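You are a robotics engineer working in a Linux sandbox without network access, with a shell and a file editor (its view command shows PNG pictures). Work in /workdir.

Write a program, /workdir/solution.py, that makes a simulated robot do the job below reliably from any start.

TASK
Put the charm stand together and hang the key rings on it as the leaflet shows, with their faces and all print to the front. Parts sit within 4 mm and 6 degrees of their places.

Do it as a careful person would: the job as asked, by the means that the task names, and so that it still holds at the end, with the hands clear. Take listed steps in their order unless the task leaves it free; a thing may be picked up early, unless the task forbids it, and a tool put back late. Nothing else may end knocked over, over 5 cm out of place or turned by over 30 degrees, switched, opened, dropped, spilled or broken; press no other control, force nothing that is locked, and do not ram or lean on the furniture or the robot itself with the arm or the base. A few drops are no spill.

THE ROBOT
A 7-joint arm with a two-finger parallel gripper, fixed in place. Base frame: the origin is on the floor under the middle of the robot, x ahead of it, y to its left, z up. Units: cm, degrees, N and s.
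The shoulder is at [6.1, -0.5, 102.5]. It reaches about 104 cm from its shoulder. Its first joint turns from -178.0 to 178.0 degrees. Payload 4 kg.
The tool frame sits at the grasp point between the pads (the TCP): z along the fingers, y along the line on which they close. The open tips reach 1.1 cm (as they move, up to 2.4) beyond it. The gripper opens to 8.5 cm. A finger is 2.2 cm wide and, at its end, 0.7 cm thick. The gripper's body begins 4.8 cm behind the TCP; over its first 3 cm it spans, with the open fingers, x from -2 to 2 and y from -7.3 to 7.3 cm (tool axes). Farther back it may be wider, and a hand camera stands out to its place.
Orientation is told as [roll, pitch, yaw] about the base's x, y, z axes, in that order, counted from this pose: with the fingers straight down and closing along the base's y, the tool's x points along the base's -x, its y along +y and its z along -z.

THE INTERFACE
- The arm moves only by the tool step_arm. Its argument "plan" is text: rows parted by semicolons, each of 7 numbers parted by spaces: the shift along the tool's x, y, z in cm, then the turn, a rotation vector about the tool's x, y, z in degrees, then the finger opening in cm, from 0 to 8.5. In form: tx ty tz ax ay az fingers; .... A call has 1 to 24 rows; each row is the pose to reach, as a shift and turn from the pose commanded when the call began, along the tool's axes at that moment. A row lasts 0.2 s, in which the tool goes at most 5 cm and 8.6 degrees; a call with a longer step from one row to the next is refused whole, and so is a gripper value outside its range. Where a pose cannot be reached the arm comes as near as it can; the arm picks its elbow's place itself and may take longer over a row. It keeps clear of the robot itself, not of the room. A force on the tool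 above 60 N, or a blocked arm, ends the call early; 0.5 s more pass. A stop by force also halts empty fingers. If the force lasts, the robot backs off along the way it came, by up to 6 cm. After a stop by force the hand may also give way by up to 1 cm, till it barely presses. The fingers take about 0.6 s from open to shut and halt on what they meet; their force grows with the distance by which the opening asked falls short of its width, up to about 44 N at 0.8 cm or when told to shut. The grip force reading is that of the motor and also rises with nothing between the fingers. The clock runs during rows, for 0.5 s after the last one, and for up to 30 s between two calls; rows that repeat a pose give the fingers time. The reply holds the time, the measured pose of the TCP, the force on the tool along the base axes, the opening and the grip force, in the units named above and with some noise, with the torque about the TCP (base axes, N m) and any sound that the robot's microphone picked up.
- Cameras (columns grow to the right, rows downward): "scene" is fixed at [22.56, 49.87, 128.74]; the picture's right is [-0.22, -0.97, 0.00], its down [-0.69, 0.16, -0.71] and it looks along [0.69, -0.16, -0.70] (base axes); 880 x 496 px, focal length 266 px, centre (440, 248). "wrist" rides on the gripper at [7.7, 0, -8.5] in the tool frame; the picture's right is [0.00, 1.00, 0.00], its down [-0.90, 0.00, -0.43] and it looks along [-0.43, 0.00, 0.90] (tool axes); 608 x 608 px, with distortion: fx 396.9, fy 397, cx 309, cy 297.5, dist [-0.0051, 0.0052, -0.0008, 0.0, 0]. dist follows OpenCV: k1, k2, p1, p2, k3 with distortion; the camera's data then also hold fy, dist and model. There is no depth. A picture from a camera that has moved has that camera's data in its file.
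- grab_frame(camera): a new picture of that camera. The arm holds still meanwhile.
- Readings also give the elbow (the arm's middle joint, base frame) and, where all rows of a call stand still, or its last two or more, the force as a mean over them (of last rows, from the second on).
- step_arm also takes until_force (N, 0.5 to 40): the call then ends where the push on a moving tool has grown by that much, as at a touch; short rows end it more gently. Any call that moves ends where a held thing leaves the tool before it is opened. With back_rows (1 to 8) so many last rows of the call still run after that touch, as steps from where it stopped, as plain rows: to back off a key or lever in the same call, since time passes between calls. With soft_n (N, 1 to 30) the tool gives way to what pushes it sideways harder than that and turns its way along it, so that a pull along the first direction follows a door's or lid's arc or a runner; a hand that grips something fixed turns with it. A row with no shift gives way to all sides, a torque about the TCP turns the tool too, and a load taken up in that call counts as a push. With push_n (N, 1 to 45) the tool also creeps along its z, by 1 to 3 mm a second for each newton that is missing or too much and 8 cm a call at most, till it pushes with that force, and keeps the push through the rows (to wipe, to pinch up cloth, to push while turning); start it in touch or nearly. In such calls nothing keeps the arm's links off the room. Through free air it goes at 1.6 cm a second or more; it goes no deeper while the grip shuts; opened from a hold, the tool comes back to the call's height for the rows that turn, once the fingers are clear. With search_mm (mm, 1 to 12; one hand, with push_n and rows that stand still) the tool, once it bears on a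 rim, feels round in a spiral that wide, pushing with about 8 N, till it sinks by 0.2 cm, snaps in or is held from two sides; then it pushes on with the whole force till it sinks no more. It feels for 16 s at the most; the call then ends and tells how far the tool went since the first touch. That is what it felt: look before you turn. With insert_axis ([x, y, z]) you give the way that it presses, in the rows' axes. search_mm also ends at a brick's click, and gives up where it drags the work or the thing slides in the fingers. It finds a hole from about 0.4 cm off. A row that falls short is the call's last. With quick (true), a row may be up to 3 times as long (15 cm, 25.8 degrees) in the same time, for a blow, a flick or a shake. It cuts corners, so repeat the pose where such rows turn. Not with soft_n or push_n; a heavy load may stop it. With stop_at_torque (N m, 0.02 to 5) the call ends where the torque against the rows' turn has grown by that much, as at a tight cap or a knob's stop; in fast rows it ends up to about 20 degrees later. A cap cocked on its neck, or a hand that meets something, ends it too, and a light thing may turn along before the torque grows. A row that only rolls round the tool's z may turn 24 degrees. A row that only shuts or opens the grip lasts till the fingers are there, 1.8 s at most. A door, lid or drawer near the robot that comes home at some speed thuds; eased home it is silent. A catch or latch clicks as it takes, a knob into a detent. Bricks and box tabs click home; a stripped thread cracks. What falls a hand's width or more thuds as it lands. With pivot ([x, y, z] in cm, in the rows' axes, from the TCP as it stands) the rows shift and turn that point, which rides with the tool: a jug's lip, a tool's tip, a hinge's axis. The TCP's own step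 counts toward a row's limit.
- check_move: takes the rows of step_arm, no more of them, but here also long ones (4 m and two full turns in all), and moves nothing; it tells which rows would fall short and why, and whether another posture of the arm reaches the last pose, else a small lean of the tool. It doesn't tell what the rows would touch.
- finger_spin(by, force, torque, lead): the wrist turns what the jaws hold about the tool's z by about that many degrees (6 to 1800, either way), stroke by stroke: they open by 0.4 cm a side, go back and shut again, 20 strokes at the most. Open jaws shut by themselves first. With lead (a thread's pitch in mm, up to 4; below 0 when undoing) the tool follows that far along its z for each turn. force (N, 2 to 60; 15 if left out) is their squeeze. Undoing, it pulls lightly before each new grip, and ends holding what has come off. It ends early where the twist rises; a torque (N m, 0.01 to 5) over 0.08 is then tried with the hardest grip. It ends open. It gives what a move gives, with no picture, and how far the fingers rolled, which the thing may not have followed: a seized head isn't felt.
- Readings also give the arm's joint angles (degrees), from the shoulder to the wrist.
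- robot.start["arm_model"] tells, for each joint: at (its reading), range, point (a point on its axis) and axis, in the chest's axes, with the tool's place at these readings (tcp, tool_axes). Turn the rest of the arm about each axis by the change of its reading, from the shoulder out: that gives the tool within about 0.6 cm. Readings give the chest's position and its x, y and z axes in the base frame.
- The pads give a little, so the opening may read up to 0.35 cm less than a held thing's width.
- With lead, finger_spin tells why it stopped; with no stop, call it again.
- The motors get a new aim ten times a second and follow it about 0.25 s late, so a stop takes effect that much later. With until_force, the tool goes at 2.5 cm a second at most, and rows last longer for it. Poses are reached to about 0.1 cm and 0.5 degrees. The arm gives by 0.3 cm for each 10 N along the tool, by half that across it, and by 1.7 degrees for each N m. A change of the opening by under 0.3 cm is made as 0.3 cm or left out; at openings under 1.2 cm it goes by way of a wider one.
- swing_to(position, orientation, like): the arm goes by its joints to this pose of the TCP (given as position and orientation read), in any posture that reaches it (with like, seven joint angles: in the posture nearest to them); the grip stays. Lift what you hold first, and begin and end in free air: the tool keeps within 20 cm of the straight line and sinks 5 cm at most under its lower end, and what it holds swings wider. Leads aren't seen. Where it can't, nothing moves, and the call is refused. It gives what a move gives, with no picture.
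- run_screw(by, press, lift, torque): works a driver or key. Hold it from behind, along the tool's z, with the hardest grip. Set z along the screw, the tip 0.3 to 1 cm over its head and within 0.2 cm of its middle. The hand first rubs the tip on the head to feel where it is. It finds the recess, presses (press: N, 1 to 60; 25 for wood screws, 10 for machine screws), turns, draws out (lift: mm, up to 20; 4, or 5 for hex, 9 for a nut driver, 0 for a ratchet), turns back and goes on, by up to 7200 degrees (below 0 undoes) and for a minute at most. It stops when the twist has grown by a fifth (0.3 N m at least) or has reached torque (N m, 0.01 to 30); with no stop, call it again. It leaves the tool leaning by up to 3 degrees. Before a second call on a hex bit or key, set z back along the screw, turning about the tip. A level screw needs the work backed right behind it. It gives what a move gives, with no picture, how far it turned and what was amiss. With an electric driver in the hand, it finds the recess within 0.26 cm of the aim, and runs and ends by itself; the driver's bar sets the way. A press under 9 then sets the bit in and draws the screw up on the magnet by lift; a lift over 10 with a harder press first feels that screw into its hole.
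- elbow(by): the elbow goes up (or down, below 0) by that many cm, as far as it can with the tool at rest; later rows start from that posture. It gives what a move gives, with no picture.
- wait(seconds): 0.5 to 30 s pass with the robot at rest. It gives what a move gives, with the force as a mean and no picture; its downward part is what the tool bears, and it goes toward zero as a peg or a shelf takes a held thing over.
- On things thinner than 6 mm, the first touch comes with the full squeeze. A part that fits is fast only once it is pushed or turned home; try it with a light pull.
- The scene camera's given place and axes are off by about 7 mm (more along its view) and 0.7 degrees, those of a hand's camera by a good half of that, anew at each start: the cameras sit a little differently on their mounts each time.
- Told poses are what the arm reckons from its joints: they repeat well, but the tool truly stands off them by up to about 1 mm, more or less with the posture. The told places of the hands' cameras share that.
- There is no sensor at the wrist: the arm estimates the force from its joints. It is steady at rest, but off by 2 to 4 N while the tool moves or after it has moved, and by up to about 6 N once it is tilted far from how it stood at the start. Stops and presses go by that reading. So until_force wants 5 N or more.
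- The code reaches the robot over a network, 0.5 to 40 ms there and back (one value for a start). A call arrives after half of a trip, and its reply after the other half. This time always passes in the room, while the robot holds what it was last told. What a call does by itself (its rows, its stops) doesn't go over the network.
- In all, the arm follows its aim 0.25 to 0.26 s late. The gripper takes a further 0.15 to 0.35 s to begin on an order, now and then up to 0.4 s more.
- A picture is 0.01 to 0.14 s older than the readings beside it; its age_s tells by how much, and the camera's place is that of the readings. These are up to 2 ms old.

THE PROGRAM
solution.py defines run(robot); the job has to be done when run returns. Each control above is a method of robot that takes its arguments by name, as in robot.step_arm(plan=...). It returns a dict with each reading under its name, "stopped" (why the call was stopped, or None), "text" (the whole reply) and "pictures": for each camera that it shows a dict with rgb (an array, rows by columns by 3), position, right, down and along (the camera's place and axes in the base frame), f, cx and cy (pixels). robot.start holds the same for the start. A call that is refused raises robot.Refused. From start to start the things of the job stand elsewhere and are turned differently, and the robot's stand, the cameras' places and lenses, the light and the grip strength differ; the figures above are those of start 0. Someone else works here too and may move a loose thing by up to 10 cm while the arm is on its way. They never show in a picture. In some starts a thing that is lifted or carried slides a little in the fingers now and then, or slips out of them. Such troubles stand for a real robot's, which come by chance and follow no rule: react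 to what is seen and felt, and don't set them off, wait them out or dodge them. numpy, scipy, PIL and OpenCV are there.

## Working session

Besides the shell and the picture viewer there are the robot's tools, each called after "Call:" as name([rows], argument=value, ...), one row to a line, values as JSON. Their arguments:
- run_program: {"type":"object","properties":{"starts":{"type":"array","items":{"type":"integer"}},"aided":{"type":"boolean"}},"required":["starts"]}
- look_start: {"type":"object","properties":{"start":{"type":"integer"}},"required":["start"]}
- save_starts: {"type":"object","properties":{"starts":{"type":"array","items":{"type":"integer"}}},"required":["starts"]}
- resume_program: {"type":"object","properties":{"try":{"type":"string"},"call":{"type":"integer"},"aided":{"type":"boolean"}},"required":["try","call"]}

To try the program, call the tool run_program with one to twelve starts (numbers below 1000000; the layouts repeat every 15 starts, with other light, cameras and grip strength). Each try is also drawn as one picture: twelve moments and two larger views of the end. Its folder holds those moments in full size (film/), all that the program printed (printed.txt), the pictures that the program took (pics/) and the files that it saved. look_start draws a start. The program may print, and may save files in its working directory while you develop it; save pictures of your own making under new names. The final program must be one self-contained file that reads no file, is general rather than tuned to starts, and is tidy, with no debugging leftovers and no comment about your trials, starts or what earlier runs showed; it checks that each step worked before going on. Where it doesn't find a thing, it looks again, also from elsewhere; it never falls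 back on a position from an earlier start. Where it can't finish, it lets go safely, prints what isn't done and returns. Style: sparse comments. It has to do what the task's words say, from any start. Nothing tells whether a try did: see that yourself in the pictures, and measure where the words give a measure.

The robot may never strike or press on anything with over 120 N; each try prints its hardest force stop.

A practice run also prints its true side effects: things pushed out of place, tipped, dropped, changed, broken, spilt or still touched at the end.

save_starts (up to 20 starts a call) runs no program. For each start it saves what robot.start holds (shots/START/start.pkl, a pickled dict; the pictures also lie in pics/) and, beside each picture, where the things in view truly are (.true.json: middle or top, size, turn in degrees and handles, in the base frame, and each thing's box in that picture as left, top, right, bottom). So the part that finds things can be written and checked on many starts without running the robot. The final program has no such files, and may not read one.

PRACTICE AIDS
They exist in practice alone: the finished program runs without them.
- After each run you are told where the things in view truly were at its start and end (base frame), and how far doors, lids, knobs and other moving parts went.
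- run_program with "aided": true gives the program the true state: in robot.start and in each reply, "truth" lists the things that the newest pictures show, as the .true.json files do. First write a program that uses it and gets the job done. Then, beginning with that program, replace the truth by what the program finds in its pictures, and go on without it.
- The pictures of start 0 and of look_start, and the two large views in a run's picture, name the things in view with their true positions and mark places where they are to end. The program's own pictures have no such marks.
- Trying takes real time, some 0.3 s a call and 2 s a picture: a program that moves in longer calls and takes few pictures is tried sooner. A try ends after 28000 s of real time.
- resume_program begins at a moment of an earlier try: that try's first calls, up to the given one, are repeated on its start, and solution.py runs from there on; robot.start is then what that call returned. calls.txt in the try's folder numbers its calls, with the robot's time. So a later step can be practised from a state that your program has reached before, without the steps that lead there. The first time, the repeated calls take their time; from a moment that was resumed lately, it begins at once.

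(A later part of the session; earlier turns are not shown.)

```bash
cd /workdir && cat dev/src/d_arm.py dev/src/c3_fallen.py
```

```text
# ---------------------------------------------------------------- the arm

SHOULDER = np.array([6.0, 0.0, 102.5])
WRIST_BACK, UPPER_ARM, FOREARM = 31.0, 42.08, 31.43
REACH = (24.8, 72.0)
LENS = frame((7.7, 0, -8.45), np.array([[0, -0.9027, -0.4303], [1, 0, 0], [0, -0.4303, 0.9027]]))


def aim(p, azimuth, tilt):
    """Tool frame at p: fingers leaning by `tilt` from straight down towards `azimuth`, camera uppermost."""
    return frame(p, turn(Z * azimuth) @ turn(Y * (180 - tilt)) @ np.diag([-1.0, -1.0, 1.0]))


def aim_eye(eye, azimuth, tilt):
    T = aim((0, 0, 0), azimuth, tilt)
    return frame(eye - carry(T, LENS[:3, 3])) @ T


def bearing(p):
    return np.degrees(np.arctan2(p[1] - SHOULDER[1], p[0] - SHOULDER[0]))


def reach_margin(T):
    """By how much (cm) the arm, elbow up, can take that tool frame; below 0 if it can't."""
    wrist = T[:3, 3] - WRIST_BACK * T[:3, 2] - SHOULDER
    d = norm(wrist)
    way = wrist / d
    up = Z - way * way[2]
    a = np.arccos(np.clip((d * d + FOREARM ** 2 - UPPER_ARM ** 2) / (2 * d * FOREARM), -1, 1))
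    bend = np.degrees(np.arccos(np.clip((way * np.cos(a) - up / norm(up) * np.sin(a)) @ T[:3, 2], -1, 1)))
    return min(REACH[1] - d, d - REACH[0], (112 - bend) / 3)


def between(A, B, t):
    return A @ nudge(gap(A, B) * t)


class Chain:
    """The arm's joints, to foresee the postures that a path leads to."""

    def __init__(self, start):
        model = start['arm_model']
        chest = frame(start['chest position'], np.array(start['chest axes']).T)
        self.at, self.range = np.array(model['at']), np.array(model['range'])
        self.points, self.axes = carry(chest, model['point']), np.array(model['axis']) @ chest[:3, :3].T
        self.tool = chest @ frame(model['tcp'], np.array(model['tool_axes']).T)

    def pose(self, q):
        G, points, axes = np.eye(4), [], []
        for p, axis, angle in zip(self.points, self.axes, q - self.at):
            points.append(carry(G, p))
            axes.append(G[:3, :3] @ axis)
            R = turn(axis * angle)
            G = G @ frame(p - R @ p, R)
        return G @ self.tool, np.array(points), np.array(axes)

    def follow(self, q, poses):
        """Joint angles and points at each pose, as the joints move the least."""
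        angles, joints = [], []
        for goal in poses:
            T, points, axes = self.pose(q)
            J = np.r_[np.cross(axes, T[:3, 3] - points).T / 100, axes.T]
            error = np.r_[(goal[:3, 3] - T[:3, 3]) / 100, np.radians(turn_of(goal[:3, :3] @ T[:3, :3].T))]
            q = q + np.degrees(J.T @ np.linalg.solve(J @ J.T + 1e-4 * np.eye(6), error))
            angles.append(q)
            joints.append(points)
        return np.array(angles), np.array(joints)

    def postures(self, T):
        """Joint angles for T, with the elbow up or some way to either side and the wrist bent either way."""
        found = []
        for side in (0, 0.6, -0.6, 1, -1, 1.3, -1.3):
            q = np.array([bearing(T[:3, 3]) + 60 * side, 40 * abs(side), 70 * side, 95, -40 * side, 60, 10 * side])
            found.append(self.follow(q, [between(self.pose(q)[0], T, min(t, 1)) for t in np.arange(0.1, 1.4, 0.1)])[0][-1])
        return [wrap(q) for q in found] + [wrap(q * (1, 1, 1, 1, 1, -1, 1) + (0, 0, 0, 0, 180, 0, 180)) for q in found]


class Arm:
    """Moves and pictures. `T` is where the tool truly is by the camera's reckoning, `span` the width of its load."""

    def __init__(self, robot):
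        self.robot, self.chain = robot, Chain(robot.start)
        self.parent, self.root, self.seat = None, self, np.eye(4)
        self.mount, self.lens, self.bias, self.cast = np.eye(4), None, np.eye(4), np.ones(3, np.float32)
        self.note(robot.start)
        self.grip, self.span = min(self.width, 8.5), 0

    def note(self, reading):
        self.told = tool_frame(reading)
        self.aimed = self.told
        self.width = reading['width']
        self.force = np.array(reading['ft_force'], float)
        self.q, self.text = np.array(reading['joint angles'], float), reading['text']
        return reading

    @property
    def T(self):
        return self.told @ self.bias

    @property
    def slipped(self):
        return self.width < self.span - 0.5

    def plan(self, poses):
        return '; '.join(' '.join('%.3f' % v for v in (*gap(self.aimed @ self.bias, T), self.grip)) for T in poses)

    def reaches(self, poses):
        """Whether the arm, from its present posture, can go through these poses."""
        picks = np.unique(np.linspace(0, len(poses) - 1, 24).round().astype(int))
        try:
            return 'fall short' not in self.robot.check_move(plan=self.plan([poses[i] for i in picks]))['text']
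        except self.robot.Refused:
            return False

    def rows(self, poses, free=True, **options):
        """Rows count from the pose last aimed at; in free air that reckoning is drawn towards the readings."""
        reading = self.note(self.robot.step_arm(plan=self.plan(poses), **options))
        if self.slipped:
            raise Trouble('the load slipped out of the fingers')
        aimed = poses[-1] @ inv(self.bias)
        d = gap(aimed, self.told)
        if not (reading['stopped'] or 'push_n' in options or 'out of reach' in self.text):
            resting = free and len(poses) > 2 and np.allclose(poses[-1], poses[-3])
            self.aimed = between(aimed, self.told, resting * (0.3 if norm(d[:3]) < 0.15 and norm(d[3:]) < 0.55 else 0.9))
        return reading

    def trace(self, waypoints, step, angle):
        """Rows along the waypoints, starting and ending gently."""
        points = [self.aimed @ self.bias, *waypoints]
        gaps = [gap(A, B) for A, B in zip(points, points[1:])]
        ends = np.r_[0, np.cumsum([max(norm(d[:3]) / step, norm(d[3:]) / angle, 1e-6) for d in gaps])]
        pace = np.ones(1)
        while pace.sum() < ends[-1]:
            i = np.arange(len(pace) + 1)
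            pace = np.minimum(1.0, 0.4 * (1 + np.minimum(i, i[::-1])))
        out = []
        for s in np.cumsum(pace) / pace.sum() * ends[-1]:
            k = min(np.searchsorted(ends, s, 'right'), len(gaps)) - 1
            out.append(points[k] @ nudge(gaps[k] * (s - ends[k]) / (ends[k + 1] - ends[k])))
        return out

    def move(self, *waypoints, step=4.0, angle=7.0, rest=2, free=True, **options):
        """True if the move ran to its end."""
        poses = self.trace(waypoints, step, angle)
        poses += poses[-1:] * rest
        while poses:
            count = len(poses) if len(poses) <= 22 else min(22, len(poses) - 4)
            part, poses = poses[:count], poses[count:]
            d = gap(self.aimed @ self.bias, part[0])
            if norm(d[:3]) > 4.9 or norm(d[3:]) > 8.5:
                part.insert(0, part[0] @ nudge(gap(part[0], self.aimed @ self.bias) / 2))
            if self.rows(part, free, **options)['stopped'] or span([self.T, part[-1]])[-1] > 5:
                return False
        return True

    def fingers(self, opening):
        self.grip = opening
        self.rows([self.aimed @ self.bias] * 3, free=False)

    def repose(self, T, kind):
        """Swings to T in that kind of posture, if need be by way of a pose in which the wrist is straight."""
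        azimuth = np.clip(bearing(T[:3, 3]), 0, 35)
        straight = aim(SHOULDER * (1, 1, 0) + 64 * heading(azimuth) + 123 * Z, azimuth, 66)
        last = T, self.chain.postures(T)[kind]
        detour = [(straight, self.q), (straight, self.chain.postures(straight)[kind]), last]
        return self.swing(*last) or all(self.swing(*leg) for leg in detour)

    def swing(self, T, posture):
        """False if the arm finds no way there."""
        orientation = Rotation.from_matrix(T[:3, :3] @ DOWNWARD).as_euler('xyz', degrees=True).tolist()
        try:
            self.note(self.robot.swing_to(position=T[:3, 3].tolist(), orientation=orientation, like=posture.tolist()))
        except self.robot.Refused:
            return False
        return True

    def picture(self):
        view = View(self.robot.grab_frame(camera='wrist')['pictures']['wrist'], self.told, self.width, self.mount)
        view.cast = self.cast
        if self.lens is not None:
            view.tool = view.cam @ inv(self.lens)
            view.remount(self.mount)
            self.bias = inv(self.told) @ view.tool
        return view


# ---------------------------------------------------------------- finding a part that has fallen

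DIRECTIONS = np.array([heading(137.5 * i) * np.sqrt(1 - z * z) + Z * z for i, z in enumerate(np.arange(0.5, 48) / 48)])


def filling(shape, count=40):
    """Points inside a shape."""
    rng, bulk = np.random.default_rng(0), shape.boxes[:, 1].prod(1)
    boxes = shape.boxes[rng.choice(len(bulk), count, p=bulk / bulk.sum())]
    return boxes[:, 0] + boxes[:, 1] * rng.uniform(-0.8, 0.8, (count, 3))


def chroma(rgb):
    c = np.log(rgb + 12)
    return c - c.mean(-1, keepdims=True)


def tint_of(view, shape, T, others):
    """The colour of a part, whatever the shade."""
    P = carry(T, filling(shape, 200))
    uv = view.project(P)
    shown = view.open_at(uv) & ~np.any([blocked(view.eye, P, U, boxes) for U, boxes in others], 0)
    return np.median(chroma(view.sample(uv))[shown if shown.sum() > 10 else slice(None)], 0)


def likeness(view, tint, radius):
    """How much more like that colour each pixel is than what lies round it, from 0 to 1."""
    like = np.exp(-(norm(chroma(view.smooth) - tint) / (0.06 + 0.25 * norm(tint))) ** 2).astype(np.float32)
    return np.maximum(like - cv2.blur(like, (int(50 * radius),) * 2), 0)


def strange_edges(view, things):
    """For each pixel, the distance to the nearest edge that isn't one of the things', and that edge's normal."""
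    light = np.log(cv2.GaussianBlur(view.smooth, (0, 0), 0.8) + 20)
    gx, gy = cv2.Scharr(light, -1, 1, 0) / 32, cv2.Scharr(light, -1, 0, 1) / 32
    edges = cv2.Canny((gx * 1000).astype(np.int16), (gy * 1000).astype(np.int16), 15, 30, L2gradient=True) > 0
    angle = np.angle(((gx + 1j * gy) ** 2).sum(2)) / 2
    for thing in things:
        _, uv, t, step, _ = in_sight(view, thing.shape, thing.T, [(o.T, o.shape.boxes) for o in things if o is not thing])
        course = np.full(edges.shape, np.nan, np.float32)
        for p, d, length in zip(uv, t, step):
            ends = np.rint([p - d * length / 2, p + d * length / 2]).astype(int).tolist()
            cv2.line(course, *map(tuple, ends), float(np.arctan2(d[1], d[0])), 4)
        edges &= ~(np.abs(np.cos(course - angle)) < 0.3)
    away, (i, j) = ndimage.distance_transform_edt(~edges, return_indices=True)
    return np.dstack([away, np.cos(angle[i, j]), np.sin(angle[i, j])])


class Heap:
    """A block of space over the table, with the signs of a part in it: edges in each direction, and its colour."""

    def __init__(self, views, shape, tint, middle, things):
        self.shape, self.inside, self.radius = shape, filling(shape, 50), shape.radius
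        self.cell = cell = 0.25 + 0.013 * self.radius
        self.rim, self.wide, self.high = int(self.radius / cell) + 2, int((22 + self.radius) / cell), int(4 / cell)
        self.size = self.wide + 2 * self.rim
        self.levels = self.high + int(min(2 * self.radius, 13) / cell) + 2
        self.corner = np.r_[middle[:2] - cell * self.size / 2, TABLE]
        self.above = np.mean([v.eye - middle for v in views], 0)
        grid = self.corner + cell * np.mgrid[:self.levels, :self.size, :self.size][[1, 2, 0]].reshape(3, -1).T
        signs = np.ones((len(DIRECTIONS) + 1, len(grid)), np.float32)
        for view in views:
            uv = view.project(grid)
            column, row = np.clip(np.rint(uv), 0, view.size - 1).astype(int).T
            away, nx, ny = strange_edges(view, things)[row, column].T
            plane = np.cross(grid - view.eye, np.c_[-ny, nx] @ view.cam[:3, :2].T)
            plane, hidden = (plane / norm(plane)[:, None]).astype(np.float32), ~view.open_at(uv)
            near = np.exp(-(away * norm(grid - view.eye) / view.f[0] / (1.3 * cell)) ** 2).astype(np.float32)
            for sign, direction in zip(signs, DIRECTIONS.astype(np.float32)):
                sign *= 0.2 + np.where(hidden, 0.3, near * np.exp(-(plane @ direction / 0.35) ** 2))
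            signs[-1] *= 0.2 + np.where(hidden, 0.3, likeness(view, tint, self.radius)[row, column])
        signs **= 1 / len(views)
        signs[-1, distances([(t.T, t.shape.boxes) for t in things], grid + Z * 1e-3, 0) < -0.1] = -1
        self.signs = (100 * signs).astype(np.int16).reshape(len(signs), self.levels, -1)
        lengths = np.bincount(shape.edge)[shape.edge]
        self.order = np.argsort(np.random.default_rng(0).exponential(size=len(lengths)) * lengths ** 0.4)[:200]
        self.shown = np.array([~blocked(100 * d, shape.P[self.order], np.eye(4), shape.boxes, -0.08)
                               for d in np.r_[DIRECTIONS, -DIRECTIONS]])
        self.outline = shape.outline - shape.middle

    def place(self, R):
        """How well the part fits where it fits best when turned like that, and its frame there."""
        shape, turned = self.shape, self.outline @ R[2]
        if np.ptp(turned) / self.cell > self.levels - self.high - 2:
            return 0, frame()
        i = self.order[self.shown[(np.r_[DIRECTIONS, -DIRECTIONS] @ (self.above @ R)).argmax()]][:70]
        kinds = np.r_[np.abs(shape.T[i] @ R.T @ DIRECTIONS.T).argmax(1), np.full(len(self.inside), -1)]
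        P = (np.r_[shape.P[i], self.inside] - shape.middle) @ R.T - Z * turned.min()
        x, y, z = np.maximum(np.rint(P / self.cell) + (self.rim, self.rim, 0), 0).astype(int).T
        total = np.zeros((self.high, self.wide * self.size), np.int16)
        for kind, level, at in zip(kinds.tolist(), z.tolist(), (x * self.size + y).tolist()):
            total += self.signs[kind, level:level + self.high, at:at + total.shape[1]]
        total = total.reshape(self.high, self.wide, -1)[..., :self.wide]
        z, x, y = np.unravel_index(total.argmax(), total.shape)
        p = self.corner + self.cell * np.array([x + self.rim, y + self.rim, z]) - Z * turned.min()
        return total[z, x, y] / len(kinds), frame(p, R) @ frame(-shape.middle)

    def guesses(self, count):
        """Likely frames of the part; attitudes in which it lies low are tried the most."""
        rng = np.random.default_rng(0)
        turns = Rotation.from_quat(rng.normal(size=(60000, 4))).as_matrix()
        height = -(turns[:, 2] @ self.outline[ConvexHull(self.outline).vertices].T).min(1)
        odds = np.exp(-(height - height.min()) / 1.2) + 0.01
        turns = turns[rng.choice(len(turns), int(400 * self.radius) + 1000, False, odds / odds.sum())]
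        extent, found = np.ptp(self.outline, axis=0), []
        play = 100 / (extent.sum() - extent)
        for kept, scale in ((40, 1.2), (25, 0.8), (count, 0.5), (count, 0)):
            ranked, found = sorted(found + [self.place(R) for R in turns], key=lambda f: -f[0]), []
            for score, T in ranked[:1500]:
                if len(found) < kept and all(norm(misfit(self.shape, U, T) / np.r_[1, 1, 1, 2 * play]) > 1 for _, U in found):
                    found.append((score, T))
            turns = [T[:3, :3] @ turn(rng.normal(size=3) * play * scale) for _, T in found for _ in range(30)]
        return [T for _, T in found]


def print_on(view, shape, T, side, others):
    """How plainly that side of a flat part (-1 is its front) bears print, and how far up its colour lies.

    Both are 0 where the picture doesn't tell."""
    centre, half = shape.boxes[shape.boxes[:, 1].prod(1).argmax()]
    x, z = np.meshgrid(*[np.arange(-0.7 * h, 0.7 * h, 0.1) for h in half[::2]])
    P = carry(T, centre + np.dstack([x, 0 * x + side * half[1], z]))
    uv, eye = view.project(P), carry(inv(T), view.eye) - centre
    shown = view.open_at(uv) & ~np.any([blocked(view.eye, P.reshape(-1, 3), *o, 0.2) for o in others], 0).reshape(x.shape)
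    if side * eye[1] < 0.3 * norm(eye) or shown.mean() < 0.5:
        return np.zeros(2)
    ink, tint = np.log(view.sample(uv) + 20).mean(2) * (1 if shape is HEADER else -1), chroma(view.sample(uv))
    marks = np.percentile(cv2.morphologyEx(ink, cv2.MORPH_TOPHAT, np.ones((7, 7)))[shown], 98)
    odd = norm(tint - np.median(tint[shown], 0)) * shown
    return np.array([np.clip(marks - 0.18, -0.1, 0.1), (odd * z).mean() / half[2]])


def right_way_round(views, shape, T, others, hint):
    """Of the frames in which a flat part's outline is the same, the one that agrees with its print."""
    if shape not in (HEADER, TAG, CAT, BEAR):
        return T
    flips = (0 * Z, Z, X, Y) if shape is TAG else (0 * Z, Z)
    frames = [T @ frame(shape.middle, turn(180 * axis)) @ frame(-shape.middle) for axis in flips]

    def agreement(U):
        front, back = (sum(print_on(v, shape, U, side, others) for v in views) for side in (-1, 1))
        return front[0] - back[0] + front[1] * (shape is TAG) - 1e-4 * norm(gap(hint, U)[3:])

    return max(frames, key=agreement)


def find_fallen(views, shape, tint, middle, things, hints):
    """The frame of a part that lies somewhere about `middle`, perhaps as in one of the hints; or None."""
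    others = [(t.T, t.shape.boxes) for t in things]

    def rated(T, sunk):
        T, fit = settle(views, shape, T, (0.5, 0.5, 0.5, 8, 8, 8), others=others, axes=T @ frame(shape.middle))
        afloat = distances(others, carry(T, shape.outline), 0).min()
        toll = 0.1 * np.clip(max(afloat, -afloat - sunk) - 0.3, 0, 2) + (fit.seen < 0.4 * len(shape.P))
        return fit.snugness - toll, fit.share - toll, T

    found = [rated(T, 2) for T in hints]
    if max(share for _, share, _ in found) < 0.85:
        found += [rated(T, 0.3) for T in Heap(views, shape, tint, middle, things).guesses(16)]
    _, share, T = max(found, key=lambda f: f[0])
    print('fallen', np.round(sorted(f[0] for f in found)[::-1][:5], 2), round(share, 2))
    if share > 0.55:
        return rated(right_way_round(views, shape, T, others, hints[0]), 2)[2]
```

```bash
cd /workdir && cat dev/src/a_geom.py dev/src/b_shapes.py; cat dev/x11.py dev/devtail.py
```

```text
"""Builds the charm stand of the leaflet and hangs the key rings on it. Units: cm, degrees, N."""
import contextlib
import copy
import itertools

import cv2
import numpy as np
from scipy import fft, ndimage, sparse
from scipy.sparse.csgraph import dijkstra
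from scipy.spatial import ConvexHull
from scipy.spatial.transform import Rotation

X, Y, Z = np.eye(3)
TABLE = 74.0


class Trouble(Exception):
    """A step that can't be done."""


# ---------------------------------------------------------------- frames

def turn(vector):
    return cv2.Rodrigues(np.radians(np.asarray(vector, float)))[0]


def turn_of(R):
    return Rotation.from_matrix(R[:3, :3]).as_rotvec(degrees=True)


def frame(p=(0, 0, 0), R=None):
    T = np.eye(4)
    T[:3, 3] = p
    if R is not None:
        T[:3, :3] = R
    return T


def shift(x=0.0, y=0.0, z=0.0):
    return frame((x, y, z))


def flat(x, y, yaw, z=TABLE):
    return frame((x, y, z), turn(Z * yaw))


def nudge(d):
    return frame(d[:3], turn(d[3:6]))


def inv(T):
    return frame(-T[:3, :3].T @ T[:3, 3], T[:3, :3].T)


def carry(T, P):
    return np.asarray(P, float) @ T[:3, :3].T + T[:3, 3]


def gap(A, B):
    """Shift and turn from A to B, in A's axes."""
    D = inv(A) @ B
    return np.r_[D[:3, 3], turn_of(D)]


def yaw_of(T):
    return np.degrees(np.arctan2(T[1, 0], T[0, 0]))


def wrap(a):
    return (a + 180.0) % 360.0 - 180.0


def norm(v):
    return np.linalg.norm(v, axis=-1)


def heading(a):
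    return np.array([np.cos(np.radians(a)), np.sin(np.radians(a)), 0.0])


# ---------------------------------------------------------------- shapes

class Shape:
    """Edge samples for fitting to pictures, and boxes for hiding and for clearance.

    A sample has a point P, a tangent T, a darker side D if that is known, and a radius R if it is a wire's side."""

    def __init__(self, pitch=0.3, on_hand=False):
        self.pitch, self.on_hand = pitch, on_hand
        self.P, self.T, self.D = (np.zeros((0, 3)) for _ in range(3))
        self.edge, self.R = np.zeros(0, int), np.zeros(0)
        self.boxes = np.zeros((0, 2, 3))

    def samples(self, P, T, dark=0.0, radius=0.0):
        self.edge = np.r_[self.edge, np.full(len(P), self.edge[-1] + 1 if len(self.edge) else 0)]
        self.P = np.r_[self.P, P]
        self.T = np.r_[self.T, T + 0 * P]
        self.D = np.r_[self.D, dark + 0 * P]
        self.R = np.r_[self.R, radius + 0 * P[:, 0]]
        return self

    def wire(self, radius):
        """Makes the last edge the middle of a round wire."""
        last = self.edge == self.edge[-1]
        self.R[last] = radius
        return self.samples(self.P[last], self.T[last], radius=-radius)

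    def curve(self, points):
        points = np.array(points, float)
        gone = np.r_[0, np.cumsum(norm(np.diff(points, axis=0)))]
        P = np.stack([np.interp(np.arange(0, gone[-1], self.pitch), gone, c) for c in points.T], 1)
        T = np.gradient(P, axis=0)
        return self.samples(P, T / norm(T)[:, None])

    def line(self, a, b, dark=0.0):
        a, b = np.array(a, float), np.array(b, float)
        n = max(3, int(norm(b - a) / self.pitch))
        t = (np.arange(n) + 1.0) / (n + 1)
        return self.samples(a + t[:, None] * (b - a), (b - a) / norm(b - a), dark)

    def rect(self, x, y, z, dark=False):
        c = np.array([(x[0], y[0], z), (x[1], y[0], z), (x[1], y[1], z), (x[0], y[1], z)], float)
        for a, b in zip(c, np.roll(c, -1, 0)):
            self.line(a, b, np.cross(Z, b - a) / norm(b - a) * dark)
        return self

    def circle(self, centre, r, u=X, v=Y, dark=False):
        a = np.linspace(0, 2 * np.pi, max(12, int(2 * np.pi * r / self.pitch)), endpoint=False)[:, None]
        out = np.cos(a) * u + np.sin(a) * v
        return self.samples(centre + r * out, np.cos(a) * v - np.sin(a) * u, -out * dark)

    def prism(self, outline, u, v, w, half):
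        c = np.array([a * u + b * v for a, b in outline])
        for a, b in zip(c, np.roll(c, -1, 0)):
            self.line(a - w * half, a + w * half)
            if norm(b - a) > 0.28:
                self.line(a - w * half, b - w * half).line(a + w * half, b + w * half)
        return self

    def box(self, x, y, z):
        lo_hi = np.sort(np.array([x, y, z], float), axis=1).T
        self.boxes = np.r_[self.boxes, [[lo_hi.mean(0), (lo_hi[1] - lo_hi[0]) / 2]]]
        return self

    @property
    def outline(self):
        """Points all round it."""
        corners = self.boxes[:, None, 0] + self.boxes[:, None, 1] * list(itertools.product((-1, 1), repeat=3))
        return np.r_[corners.reshape(-1, 3), self.P[::6]]

    @property
    def middle(self):
        return (self.outline.min(0) + self.outline.max(0)) / 2

    @property
    def radius(self):
        return norm(self.outline - self.middle).max()

    def slab(self, x, y, top):
        self.rect((-x, x), (-y, y), top).box((-x, x), (-y, y), (0, top))
        return self


def blocked(eye, P, T, boxes, grow=-0.02):
    """Which points the boxes (in frame T) hide from the eye."""
    Ti = inv(T)
    o = carry(Ti, eye)
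    d = carry(Ti, P) - o
    d = np.where(np.abs(d) < 1e-9, 1e-9, d)[:, None]
    a = (boxes[:, 0] - boxes[:, 1] - grow - o) / d
    b = (boxes[:, 0] + boxes[:, 1] + grow - o) / d
    near, far = np.minimum(a, b).max(2), np.maximum(a, b).min(2)
    return ((near < far) & (near < 1) & (far > 0)).any(1)


def box_distance(P, T, boxes):
    q = np.abs(carry(inv(T), P)[..., None, :] - boxes[:, 0]) - boxes[:, 1]
    return (norm(np.maximum(q, 0)) + np.minimum(q.max(-1), 0)).min(-1)


# ---------------------------------------------------------------- the kit
# Each part has x to the right, y to the back and z up from its foot.

BASE_TOP, SLOT_X, SLOT_Y, RECESS, TAG_SLOT_Y = 2.4, 11.2, 3.0, (6.2, -5.5), -6.6
TAB, STEP_TOP, PANEL_TOP, NOTCH = 1.9, 13.1, 21.9, 1.43
NOTCHES = ((-3.0, STEP_TOP), (1.0, PANEL_TOP), (3.6, PANEL_TOP))
RAIL_TOP, HEADER_TOP, PEGS, PEG_Z = 3.2, 7.8, (-7.5, -2.5, 2.5, 7.5), 2.2
HALF = 0.45
RING_Z, RING_R, HANG = 4.55, 1.22, 0.87
TAG_DEPTH, RECESS_DEPTH, LAP = 1.0, 0.5, 2 * NOTCH
TAG_TOP, DISH_TOP, DISH_R, HOLDER_TOP, PANEL_BLOCK_TOP = 4.2, 2.2, 2.6, 1.5, 2.4
LEAFLET_REST = frame(Z * (TABLE + 0.55), turn(X * -30))
RACK_SLOTS = [(x, y) for y in (-3.0, 3.0) for x in (-9.3, -3.1, 3.1, 9.3)]


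def notch(middle, rim, floor):
    side = [(0.65, rim), (0.48, rim + 0.17 * np.sign(floor - rim)), (0.48, floor)]
    return [(middle - d, z) for d, z in side] + [(middle + d, z) for d, z in side[::-1]]


def base_shape():
    s = Shape().slab(13.5, 8.5, BASE_TOP)
    for side in (-1, 1):
        s.rect(side * SLOT_X + np.array([-0.48, 0.48]), (SLOT_Y - 3.52, SLOT_Y + 3.52), BASE_TOP, dark=True)
        s.circle((side * RECESS[0], RECESS[1], BASE_TOP), 2.15, dark=True)
    return s.rect((-2.55, 2.55), (TAG_SLOT_Y - 0.18, TAG_SLOT_Y + 0.18), BASE_TOP, dark=True)


def panel_shape():
    low, mid, high = (notch(y, top, top - NOTCH) for y, top in NOTCHES)
    outline = [(-5.2, TAB), (-5.2, STEP_TOP), *low, (-0.8, STEP_TOP), (-0.8, PANEL_TOP), *mid, *high,
               (5.2, PANEL_TOP), (5.2, TAB)]
    s = Shape(0.25).prism(outline, Y, Z, X, HALF)
    for (y0, z0), (y1, z1) in zip(outline, outline[1:]):
        if y0 != y1:
            s.box((-HALF, HALF), (y0, y1), (TAB, min(z0, z1)))
    return s.box((-HALF, HALF), (-3.5, 3.5), (0, TAB + 1))


def board_shape(top):
    outline = [(-13, 0), *notch(-SLOT_X, 0, NOTCH), *notch(SLOT_X, 0, NOTCH), (13, 0)]
    s = Shape(0.25).prism(outline + [(13, top), (-13, top)], X, Z, Y, HALF)
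    for (x0, z0), (x1, z1) in zip(outline, outline[1:]):
        if x0 != x1:
            s.box((x0, x1), (-HALF, HALF), (max(z0, z1), top))
    return s


def rail_shape():
    s = board_shape(RAIL_TOP)
    for x in PEGS:
        for r, y0, y1 in ((0.225, -0.5, -2.6), (0.4, -2.65, -3.15)):
            s.line((x, y0, PEG_Z), (x, y1, PEG_Z)).wire(r)
            s.box((x - 0.8 * r, x + 0.8 * r), (y0, y1), (PEG_Z - 0.8 * r, PEG_Z + 0.8 * r))
    return s


def rack_shape():
    s = Shape().slab(12.5, 4.5, HOLDER_TOP)
    for x, y in RACK_SLOTS:
        s.rect((x - 2.1, x + 2.1), (y - 0.51, y + 0.51), HOLDER_TOP, dark=True)
    return s


def tag_shape():
    s = Shape(0.2).prism([(-2.5, 0), (2.5, 0), (2.5, TAG_TOP), (-2.5, TAG_TOP)], X, Z, Y, 0.15)
    return s.box((-2.5, 2.5), (-0.15, 0.15), (0, TAG_TOP))


def dish_shape():
    s = Shape(0.25).circle(Z * DISH_TOP, DISH_R).circle(Z * DISH_TOP, 2.27)
    for x, y in ((2.6, 1.0), (2.3, 1.8), (1.8, 2.3), (1.0, 2.6)):
        s.box((-x, x), (-y, y), (0, DISH_TOP - 0.05))
    return s


def charm_shape(ear):
    s = Shape(0.15).circle(Z * RING_Z, RING_R, X, Z).wire(0.09)
    half = [(0, 0), (0.8, 0.03), (1.3, 0.16), (1.68, 0.42), (1.87, 0.8), (1.92, 1.4), *ear, (0.8, 2.78), (0.2, 2.83)]
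    for side in (-1, 1):
        for y in (-0.38, 0.38):
            s.curve([(side * x, y, z) for x, z in half])
        s.line((side * ear[1][0], -0.38, ear[1][1]), (side * ear[1][0], 0.38, ear[1][1]))
        s.circle((side * 1.45, -0.39, 2.68), 0.21, X, Z).circle((side * 0.82, -0.39, 1.8), 0.16, X, Z, dark=True)
    s.circle((0, -0.39, 1.0), 0.52, 1.18 * X, Z)
    for x, z in ((1.0, (0.05, 2.78)), (1.5, (0.3, 2.78)), (1.85, (0.8, 2.7))):
        s.box((-x, x), (-0.39, 0.39), z)
    return s


def leaflet_shape():
    s = Shape(0.6).line((-21, 0, 0), (21, 0, 0))
    for x in (-21, 21):
        s.line((x, 0, 0), (x, 0, 20))
    for z in (0.9, 13.9):
        s.line((-20.1, 0, z), (20.1, 0, z))
    return s.box((-21, 21), (0.05, 12), (0, 29.7))


def group(members):
    """One shape made of several (shape, frame), all squarely set to it."""
    s = Shape()
    for shape, T in members:
        for e in np.unique(shape.edge):
            i = shape.edge == e
            s.samples(carry(T, shape.P[i]), shape.T[i] @ T[:3, :3].T, shape.D[i] @ T[:3, :3].T, shape.R[i])
        s.boxes = np.r_[s.boxes, np.stack([carry(T, shape.boxes[:, 0]), shape.boxes[:, 1] @ np.abs(T[:3, :3].T)], 1)]
    return s


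BASE, PANEL, RAIL, HEADER, RACK = base_shape(), panel_shape(), rail_shape(), board_shape(HEADER_TOP), rack_shape()
TAG, DISH, LEAFLET = tag_shape(), dish_shape(), leaflet_shape()
CAT = charm_shape([(1.9, 2.1), (1.83, 2.9), (1.68, 3.42)])
BEAR = charm_shape([(1.87, 2.2), (2.0, 2.65), (1.9, 2.98), (1.6, 3.18), (1.25, 3.16), (1.0, 2.98)])
PANEL_BLOCK, TAG_BLOCK = Shape().slab(6.5, 5.0, PANEL_BLOCK_TOP), Shape(0.2).slab(3.5, 1.8, HOLDER_TOP)
BOARD_BLOCK = Shape().box((-3.5, 3.5), (-8, 8), (0, 1.6))
POT = Shape(0.25).circle(Z * 3.1, 1.7).box((-1.7, 1.7), (-1.0, 1.0), (0, 3.05)).box((-1.0, 1.0), (-1.7, 1.7), (0, 3.05))
PANEL_SEATS = [shift(-3.8, 0, 0.5), shift(3.8, 0, 0.5)]
BOARD_SEATS = [shift(0, y, 0.5) for y in (-6.0, 0.0, 6.0)]
TAG_SEAT = shift(z=0.4)

# Where the leaflet puts the parts, in the base's frame.
PANEL_PLACES = [shift(side * SLOT_X, SLOT_Y, BASE_TOP - TAB) for side in (-1, 1)]
BOARD_PLACES = [shift(0, SLOT_Y + y, BASE_TOP - TAB + top - LAP) for y, top in NOTCHES]
DISH_PLACES = {'pink': shift(-RECESS[0], RECESS[1], BASE_TOP - RECESS_DEPTH),
               'green': shift(RECESS[0], RECESS[1], BASE_TOP - RECESS_DEPTH)}
TAG_PLACE = shift(0, TAG_SLOT_Y, BASE_TOP - TAG_DEPTH)
CHARM_PLACES = [(colour, rail @ shift(x, -1.7, PEG_Z - HANG - RING_Z))
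                for rail, row in zip(BOARD_PLACES, (('orange', 'green') * 2, ('blue', 'yellow') * 2))
                for x, colour in zip(PEGS, row)]


# ---------------------------------------------------------------- the hand

PIXEL_ORIGIN = -0.5


def tip_reach(width):
    """How far the finger tips stand beyond the TCP."""
    return np.sqrt(5.75 ** 2 - (width / 2 - 0.57) ** 2) - 3.3


def finger_balls(width):
    h, e = width / 2, tip_reach(width)
    a = 0.8 * (1 - width / 8.5)
    inner, outer = (h + 0.75, e - 4.45), (h + 2.45, e - 5.1)
    knuckle = (3.06 + 3.15 * np.cos(a) + 0.38 * np.sin(a), -8.35 + 3.15 * np.sin(a) - 0.38 * np.cos(a))
    rods = [((h + 0.36, e - 0.36), (h + 0.7, e - 3.4), 0.36, 0.7, 1.1, 6), (inner, outer, 0.7, 0.6, 1.5, 3),
            ((1.32, -7.75), inner, 0.65, 0.65, 2.0, 6), (outer, knuckle, 0.6, 0.75, 2.0, 6),
            (knuckle, (3.06, -8.35), 0.75, 0.9, 1.5, 3)]
    balls = []
    for p, q, r0, r1, half, count in rods:
        for t in np.linspace(0, 1, count):
            (y, z), r = np.add(p, t * np.subtract(q, p)), r0 + t * (r1 - r0)
            balls += [(x, side * y, z, r) for x in (r - half, 0, half - r) for side in (-1, 1)]
    return np.array(balls)


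def body_balls():
    balls = [(0, y, -6.6, 1.9) for y in (-1.5, 0, 1.5)]
    balls += [(x, y, -5.3, 0.55) for x in (-1.2, 1.2) for y in np.linspace(-1.6, 1.6, 5)]
    balls += [(0, 0, -z, 3.9) for z in np.arange(10.5, 32, 2.5)]
    balls += [(2.6 * np.cos(a), 2.6 * np.sin(a), -9.2, 1.3) for a in np.arange(0, 6.2, np.pi / 4)]
    balls += [(8.2, 0, -9.6, 2.0), (6.0, 0, -11.0, 1.0)]
    balls += [(-4.9, y, z, 1.4) for y in (-0.7, 0.7) for z in (-9.1, -10.8)]
    balls += [(5.7, y, -15.2, 1.8) for y in (-3.4, -1.1, 1.1, 3.4)]
    return np.array(balls)


BODY_BALLS, PAD_BALLS = body_balls(), 36


def hand_balls(width):
    """The hand as spheres (x, y, z, radius) in the tool's frame."""
    return np.r_[finger_balls(width), BODY_BALLS]


def hand_depth(view):
    """For each pixel, how far off the hand is there."""
    depth = np.full(view.rgb.shape[:2], 1e4, np.float32)
    balls = hand_balls(view.width)
    balls = balls[(balls[:, 2] > -10) & (balls[:, 0] < 5)]
    Q = carry(inv(view.cam) @ view.tool, balls[:, :3])
    for q, uv, r in sorted(zip(Q, view.pixels(Q), balls[:, 3]), key=lambda ball: ball[2] - ball[0][2]):
        if q[2] > 2:
            cv2.circle(depth, (int(uv[0]), int(uv[1])), int((r + 0.2) * view.f[0] / q[2]), q[2] - r - 0.5, -1)
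    return depth


def pad_shape(width):
    s = Shape(0.15, on_hand=True)
    e = tip_reach(width)
    for y in (-width / 2, width / 2):
        s.line((0.9, y, e - 0.02), (-0.7, y, e - 0.02), -Z).line((-1.05, y, e - 0.4), (-1.05, y, e - 3.5), X)
    return s

# DEV: whole job with injected drops. DROPS(n) -> steps to drop at, LAST = last step
def inject(j,which,rows):
    rng=np.random.default_rng(int(abs(LOG.start['pictures']['scene']['position'][0]*1000))); st=dict(load=None,left=None,done=set()); which=which(rng)
    class R:
        def __getattr__(s,n): return getattr(LOG,n)
        def step_arm(s,plan,**o):
            if j.load is not st['load']:
                st['load']=j.load; st['left']=None
                if j.load is not None and j.k not in st['done'] and j.k in which: st['done'].add(j.k); st['left']=int(rng.integers(*rows))
            R_=plan.split('; ')
            if st['left'] is not None:
                if st['left']<len(R_):
                    k=min(st['left'],19); st['left']=None; w='%.2f'%min(8.5,j.arm.span+1.0)
                    R_=R_[:k]+[' '.join(r.split()[:6]+[w]) for r in (R_[k:]+R_[-1:]*4)[:4]]
                    LOG.step_arm(plan='; '.join(R_)); print('! INJECT',j.load.name)
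                    return LOG.step_arm(plan='0 0 0 0 0 0 0')
                st['left']-=len(R_)
            return LOG.step_arm(plan=plan,**o)
    j.arm.robot=R()
class End(BaseException): pass
_init,_persist,_locate=Job.__init__,Job.persist,Job.locate
def init(j,robot):
    global J; _init(j,robot); J=j; j.k=-1; j.n=0; inject(j,DROPS,ROWS)
def persist(j,step,*args):
    if step.__name__=='assemble':
        j.k+=1
        if j.k>LAST: raise End()
    return _persist(j,step,*args)
def locate(j,part):
    _locate(j,part); j.extra=(j.world.things.index(part),part.T[:3,3]); save(j,'L%d'%j.n); j.n+=1
Job.__init__,Job.persist,Job.locate=init,persist,locate
_job=run
def run(robot):
    import traceback
    try: _job(robot); print('DONE')
    except End: J.rise(); print('DONE')
    except Exception: print('! CRASH',traceback.format_exc()[-900:])
    finally: save(J,'end'); robot.grab_frame(camera='scene')

# DEV ONLY
import pickle as _pk, time as _tm
class _Log:
    def __init__(s, r):
        if 'arm_model' not in r.start: r.start.update(_pk.loads(_b64.b64decode(STATE))['start'])
        s._r=r; s.start=r.start; s.Refused=r.Refused; s.log=[('start',{},r.start)]
    def __getattr__(s, n):
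        f=getattr(s._r,n)
        def g(**k):
            r=f(**k); s.log.append((n,k,r))
            if n!='grab_frame' and n!='check_move':
                ex=[l for l in r['text'].split('\n') if not l.startswith(('mean f','joints allow','time','position','orientation','ft_','width','grasp_f','joint','elbow','chest'))]
                open('calls.log','a').write('  #%d %s%s t=%.0f p=%s w=%.2f F=%s q=%s %s'%(len(s.log)-1,n[:5],''.join(' %s=%s'%(a,b) for a,b in k.items() if a not in('plan','insert_axis','position','orientation','like','pivot')),r['time'],r['position'],r['width'],[round(x) for x in r['ft_force']],[int(a) for a in r['joint angles']] if n=='swing_to' or k.get('plan','').count(';')>9 else '',' | '.join(ex))+'\n')
            return r
        return g
_run=run
def run(robot):
    global LOG
    LOG=_Log(robot)
    try: _run(LOG)
    finally: _pk.dump(LOG.log,open('log.pkl','wb'))
def print(*a):
    t=' '.join(str(x) for x in a); open('calls.log','a').write(t+'\n')
np.set_printoptions(suppress=True,linewidth=200,legacy='1.25')
import base64 as _b64
def save(job,name):
    th=job.world.things; ix=lambda t: None if t is None else (th.index(t) if t in th else 'arm')
    a=job.arm
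    st=dict(things=[(t.name,t.local,ix(t.parent),t.colour) for t in th],places=[t.place for t in th],arm=(a.mount,a.lens,a.bias,a.cast,a.grip),load=ix(job.load),extra=getattr(job,'extra',None),start={k:v for k,v in LOG.start.items() if k in('arm_model',)})
    _pk.dump(st,open(name+'.pkl','wb')); print('SAVED',name,'at call',len(LOG.log)-1)
def restore(job,st=None):
    st=st or _pk.loads(_b64.b64decode(STATE)); th=job.world.things; a=job.arm
    while len(th)<len(st['things']): job.world.add('pot',POT)
    ob=lambda i: None if i is None else (a if i=='arm' else th[i])
    for t,(n,l,p,c) in zip(th,st['things']): t.name,t.local,t.parent,t.colour=n,l,ob(p),c
    PL=[p for _,p in CHARM_PLACES]+PANEL_PLACES+BOARD_PLACES+list(DISH_PLACES.values())+[TAG_PLACE]
    for t,p in zip(th,st.get('places',[t.local if t.parent is job.base else None for t in th])): t.place=None if p is None else min(PL,key=lambda q:np.abs(q-p).sum())
    for c in job.charms: c.shape=BEAR if c.colour in('yellow','blue') else CAT
    a.mount,a.lens,a.bias,a.cast,a.grip=st['arm']; job.load=ob(st['load']); job.extra=st['extra']
```

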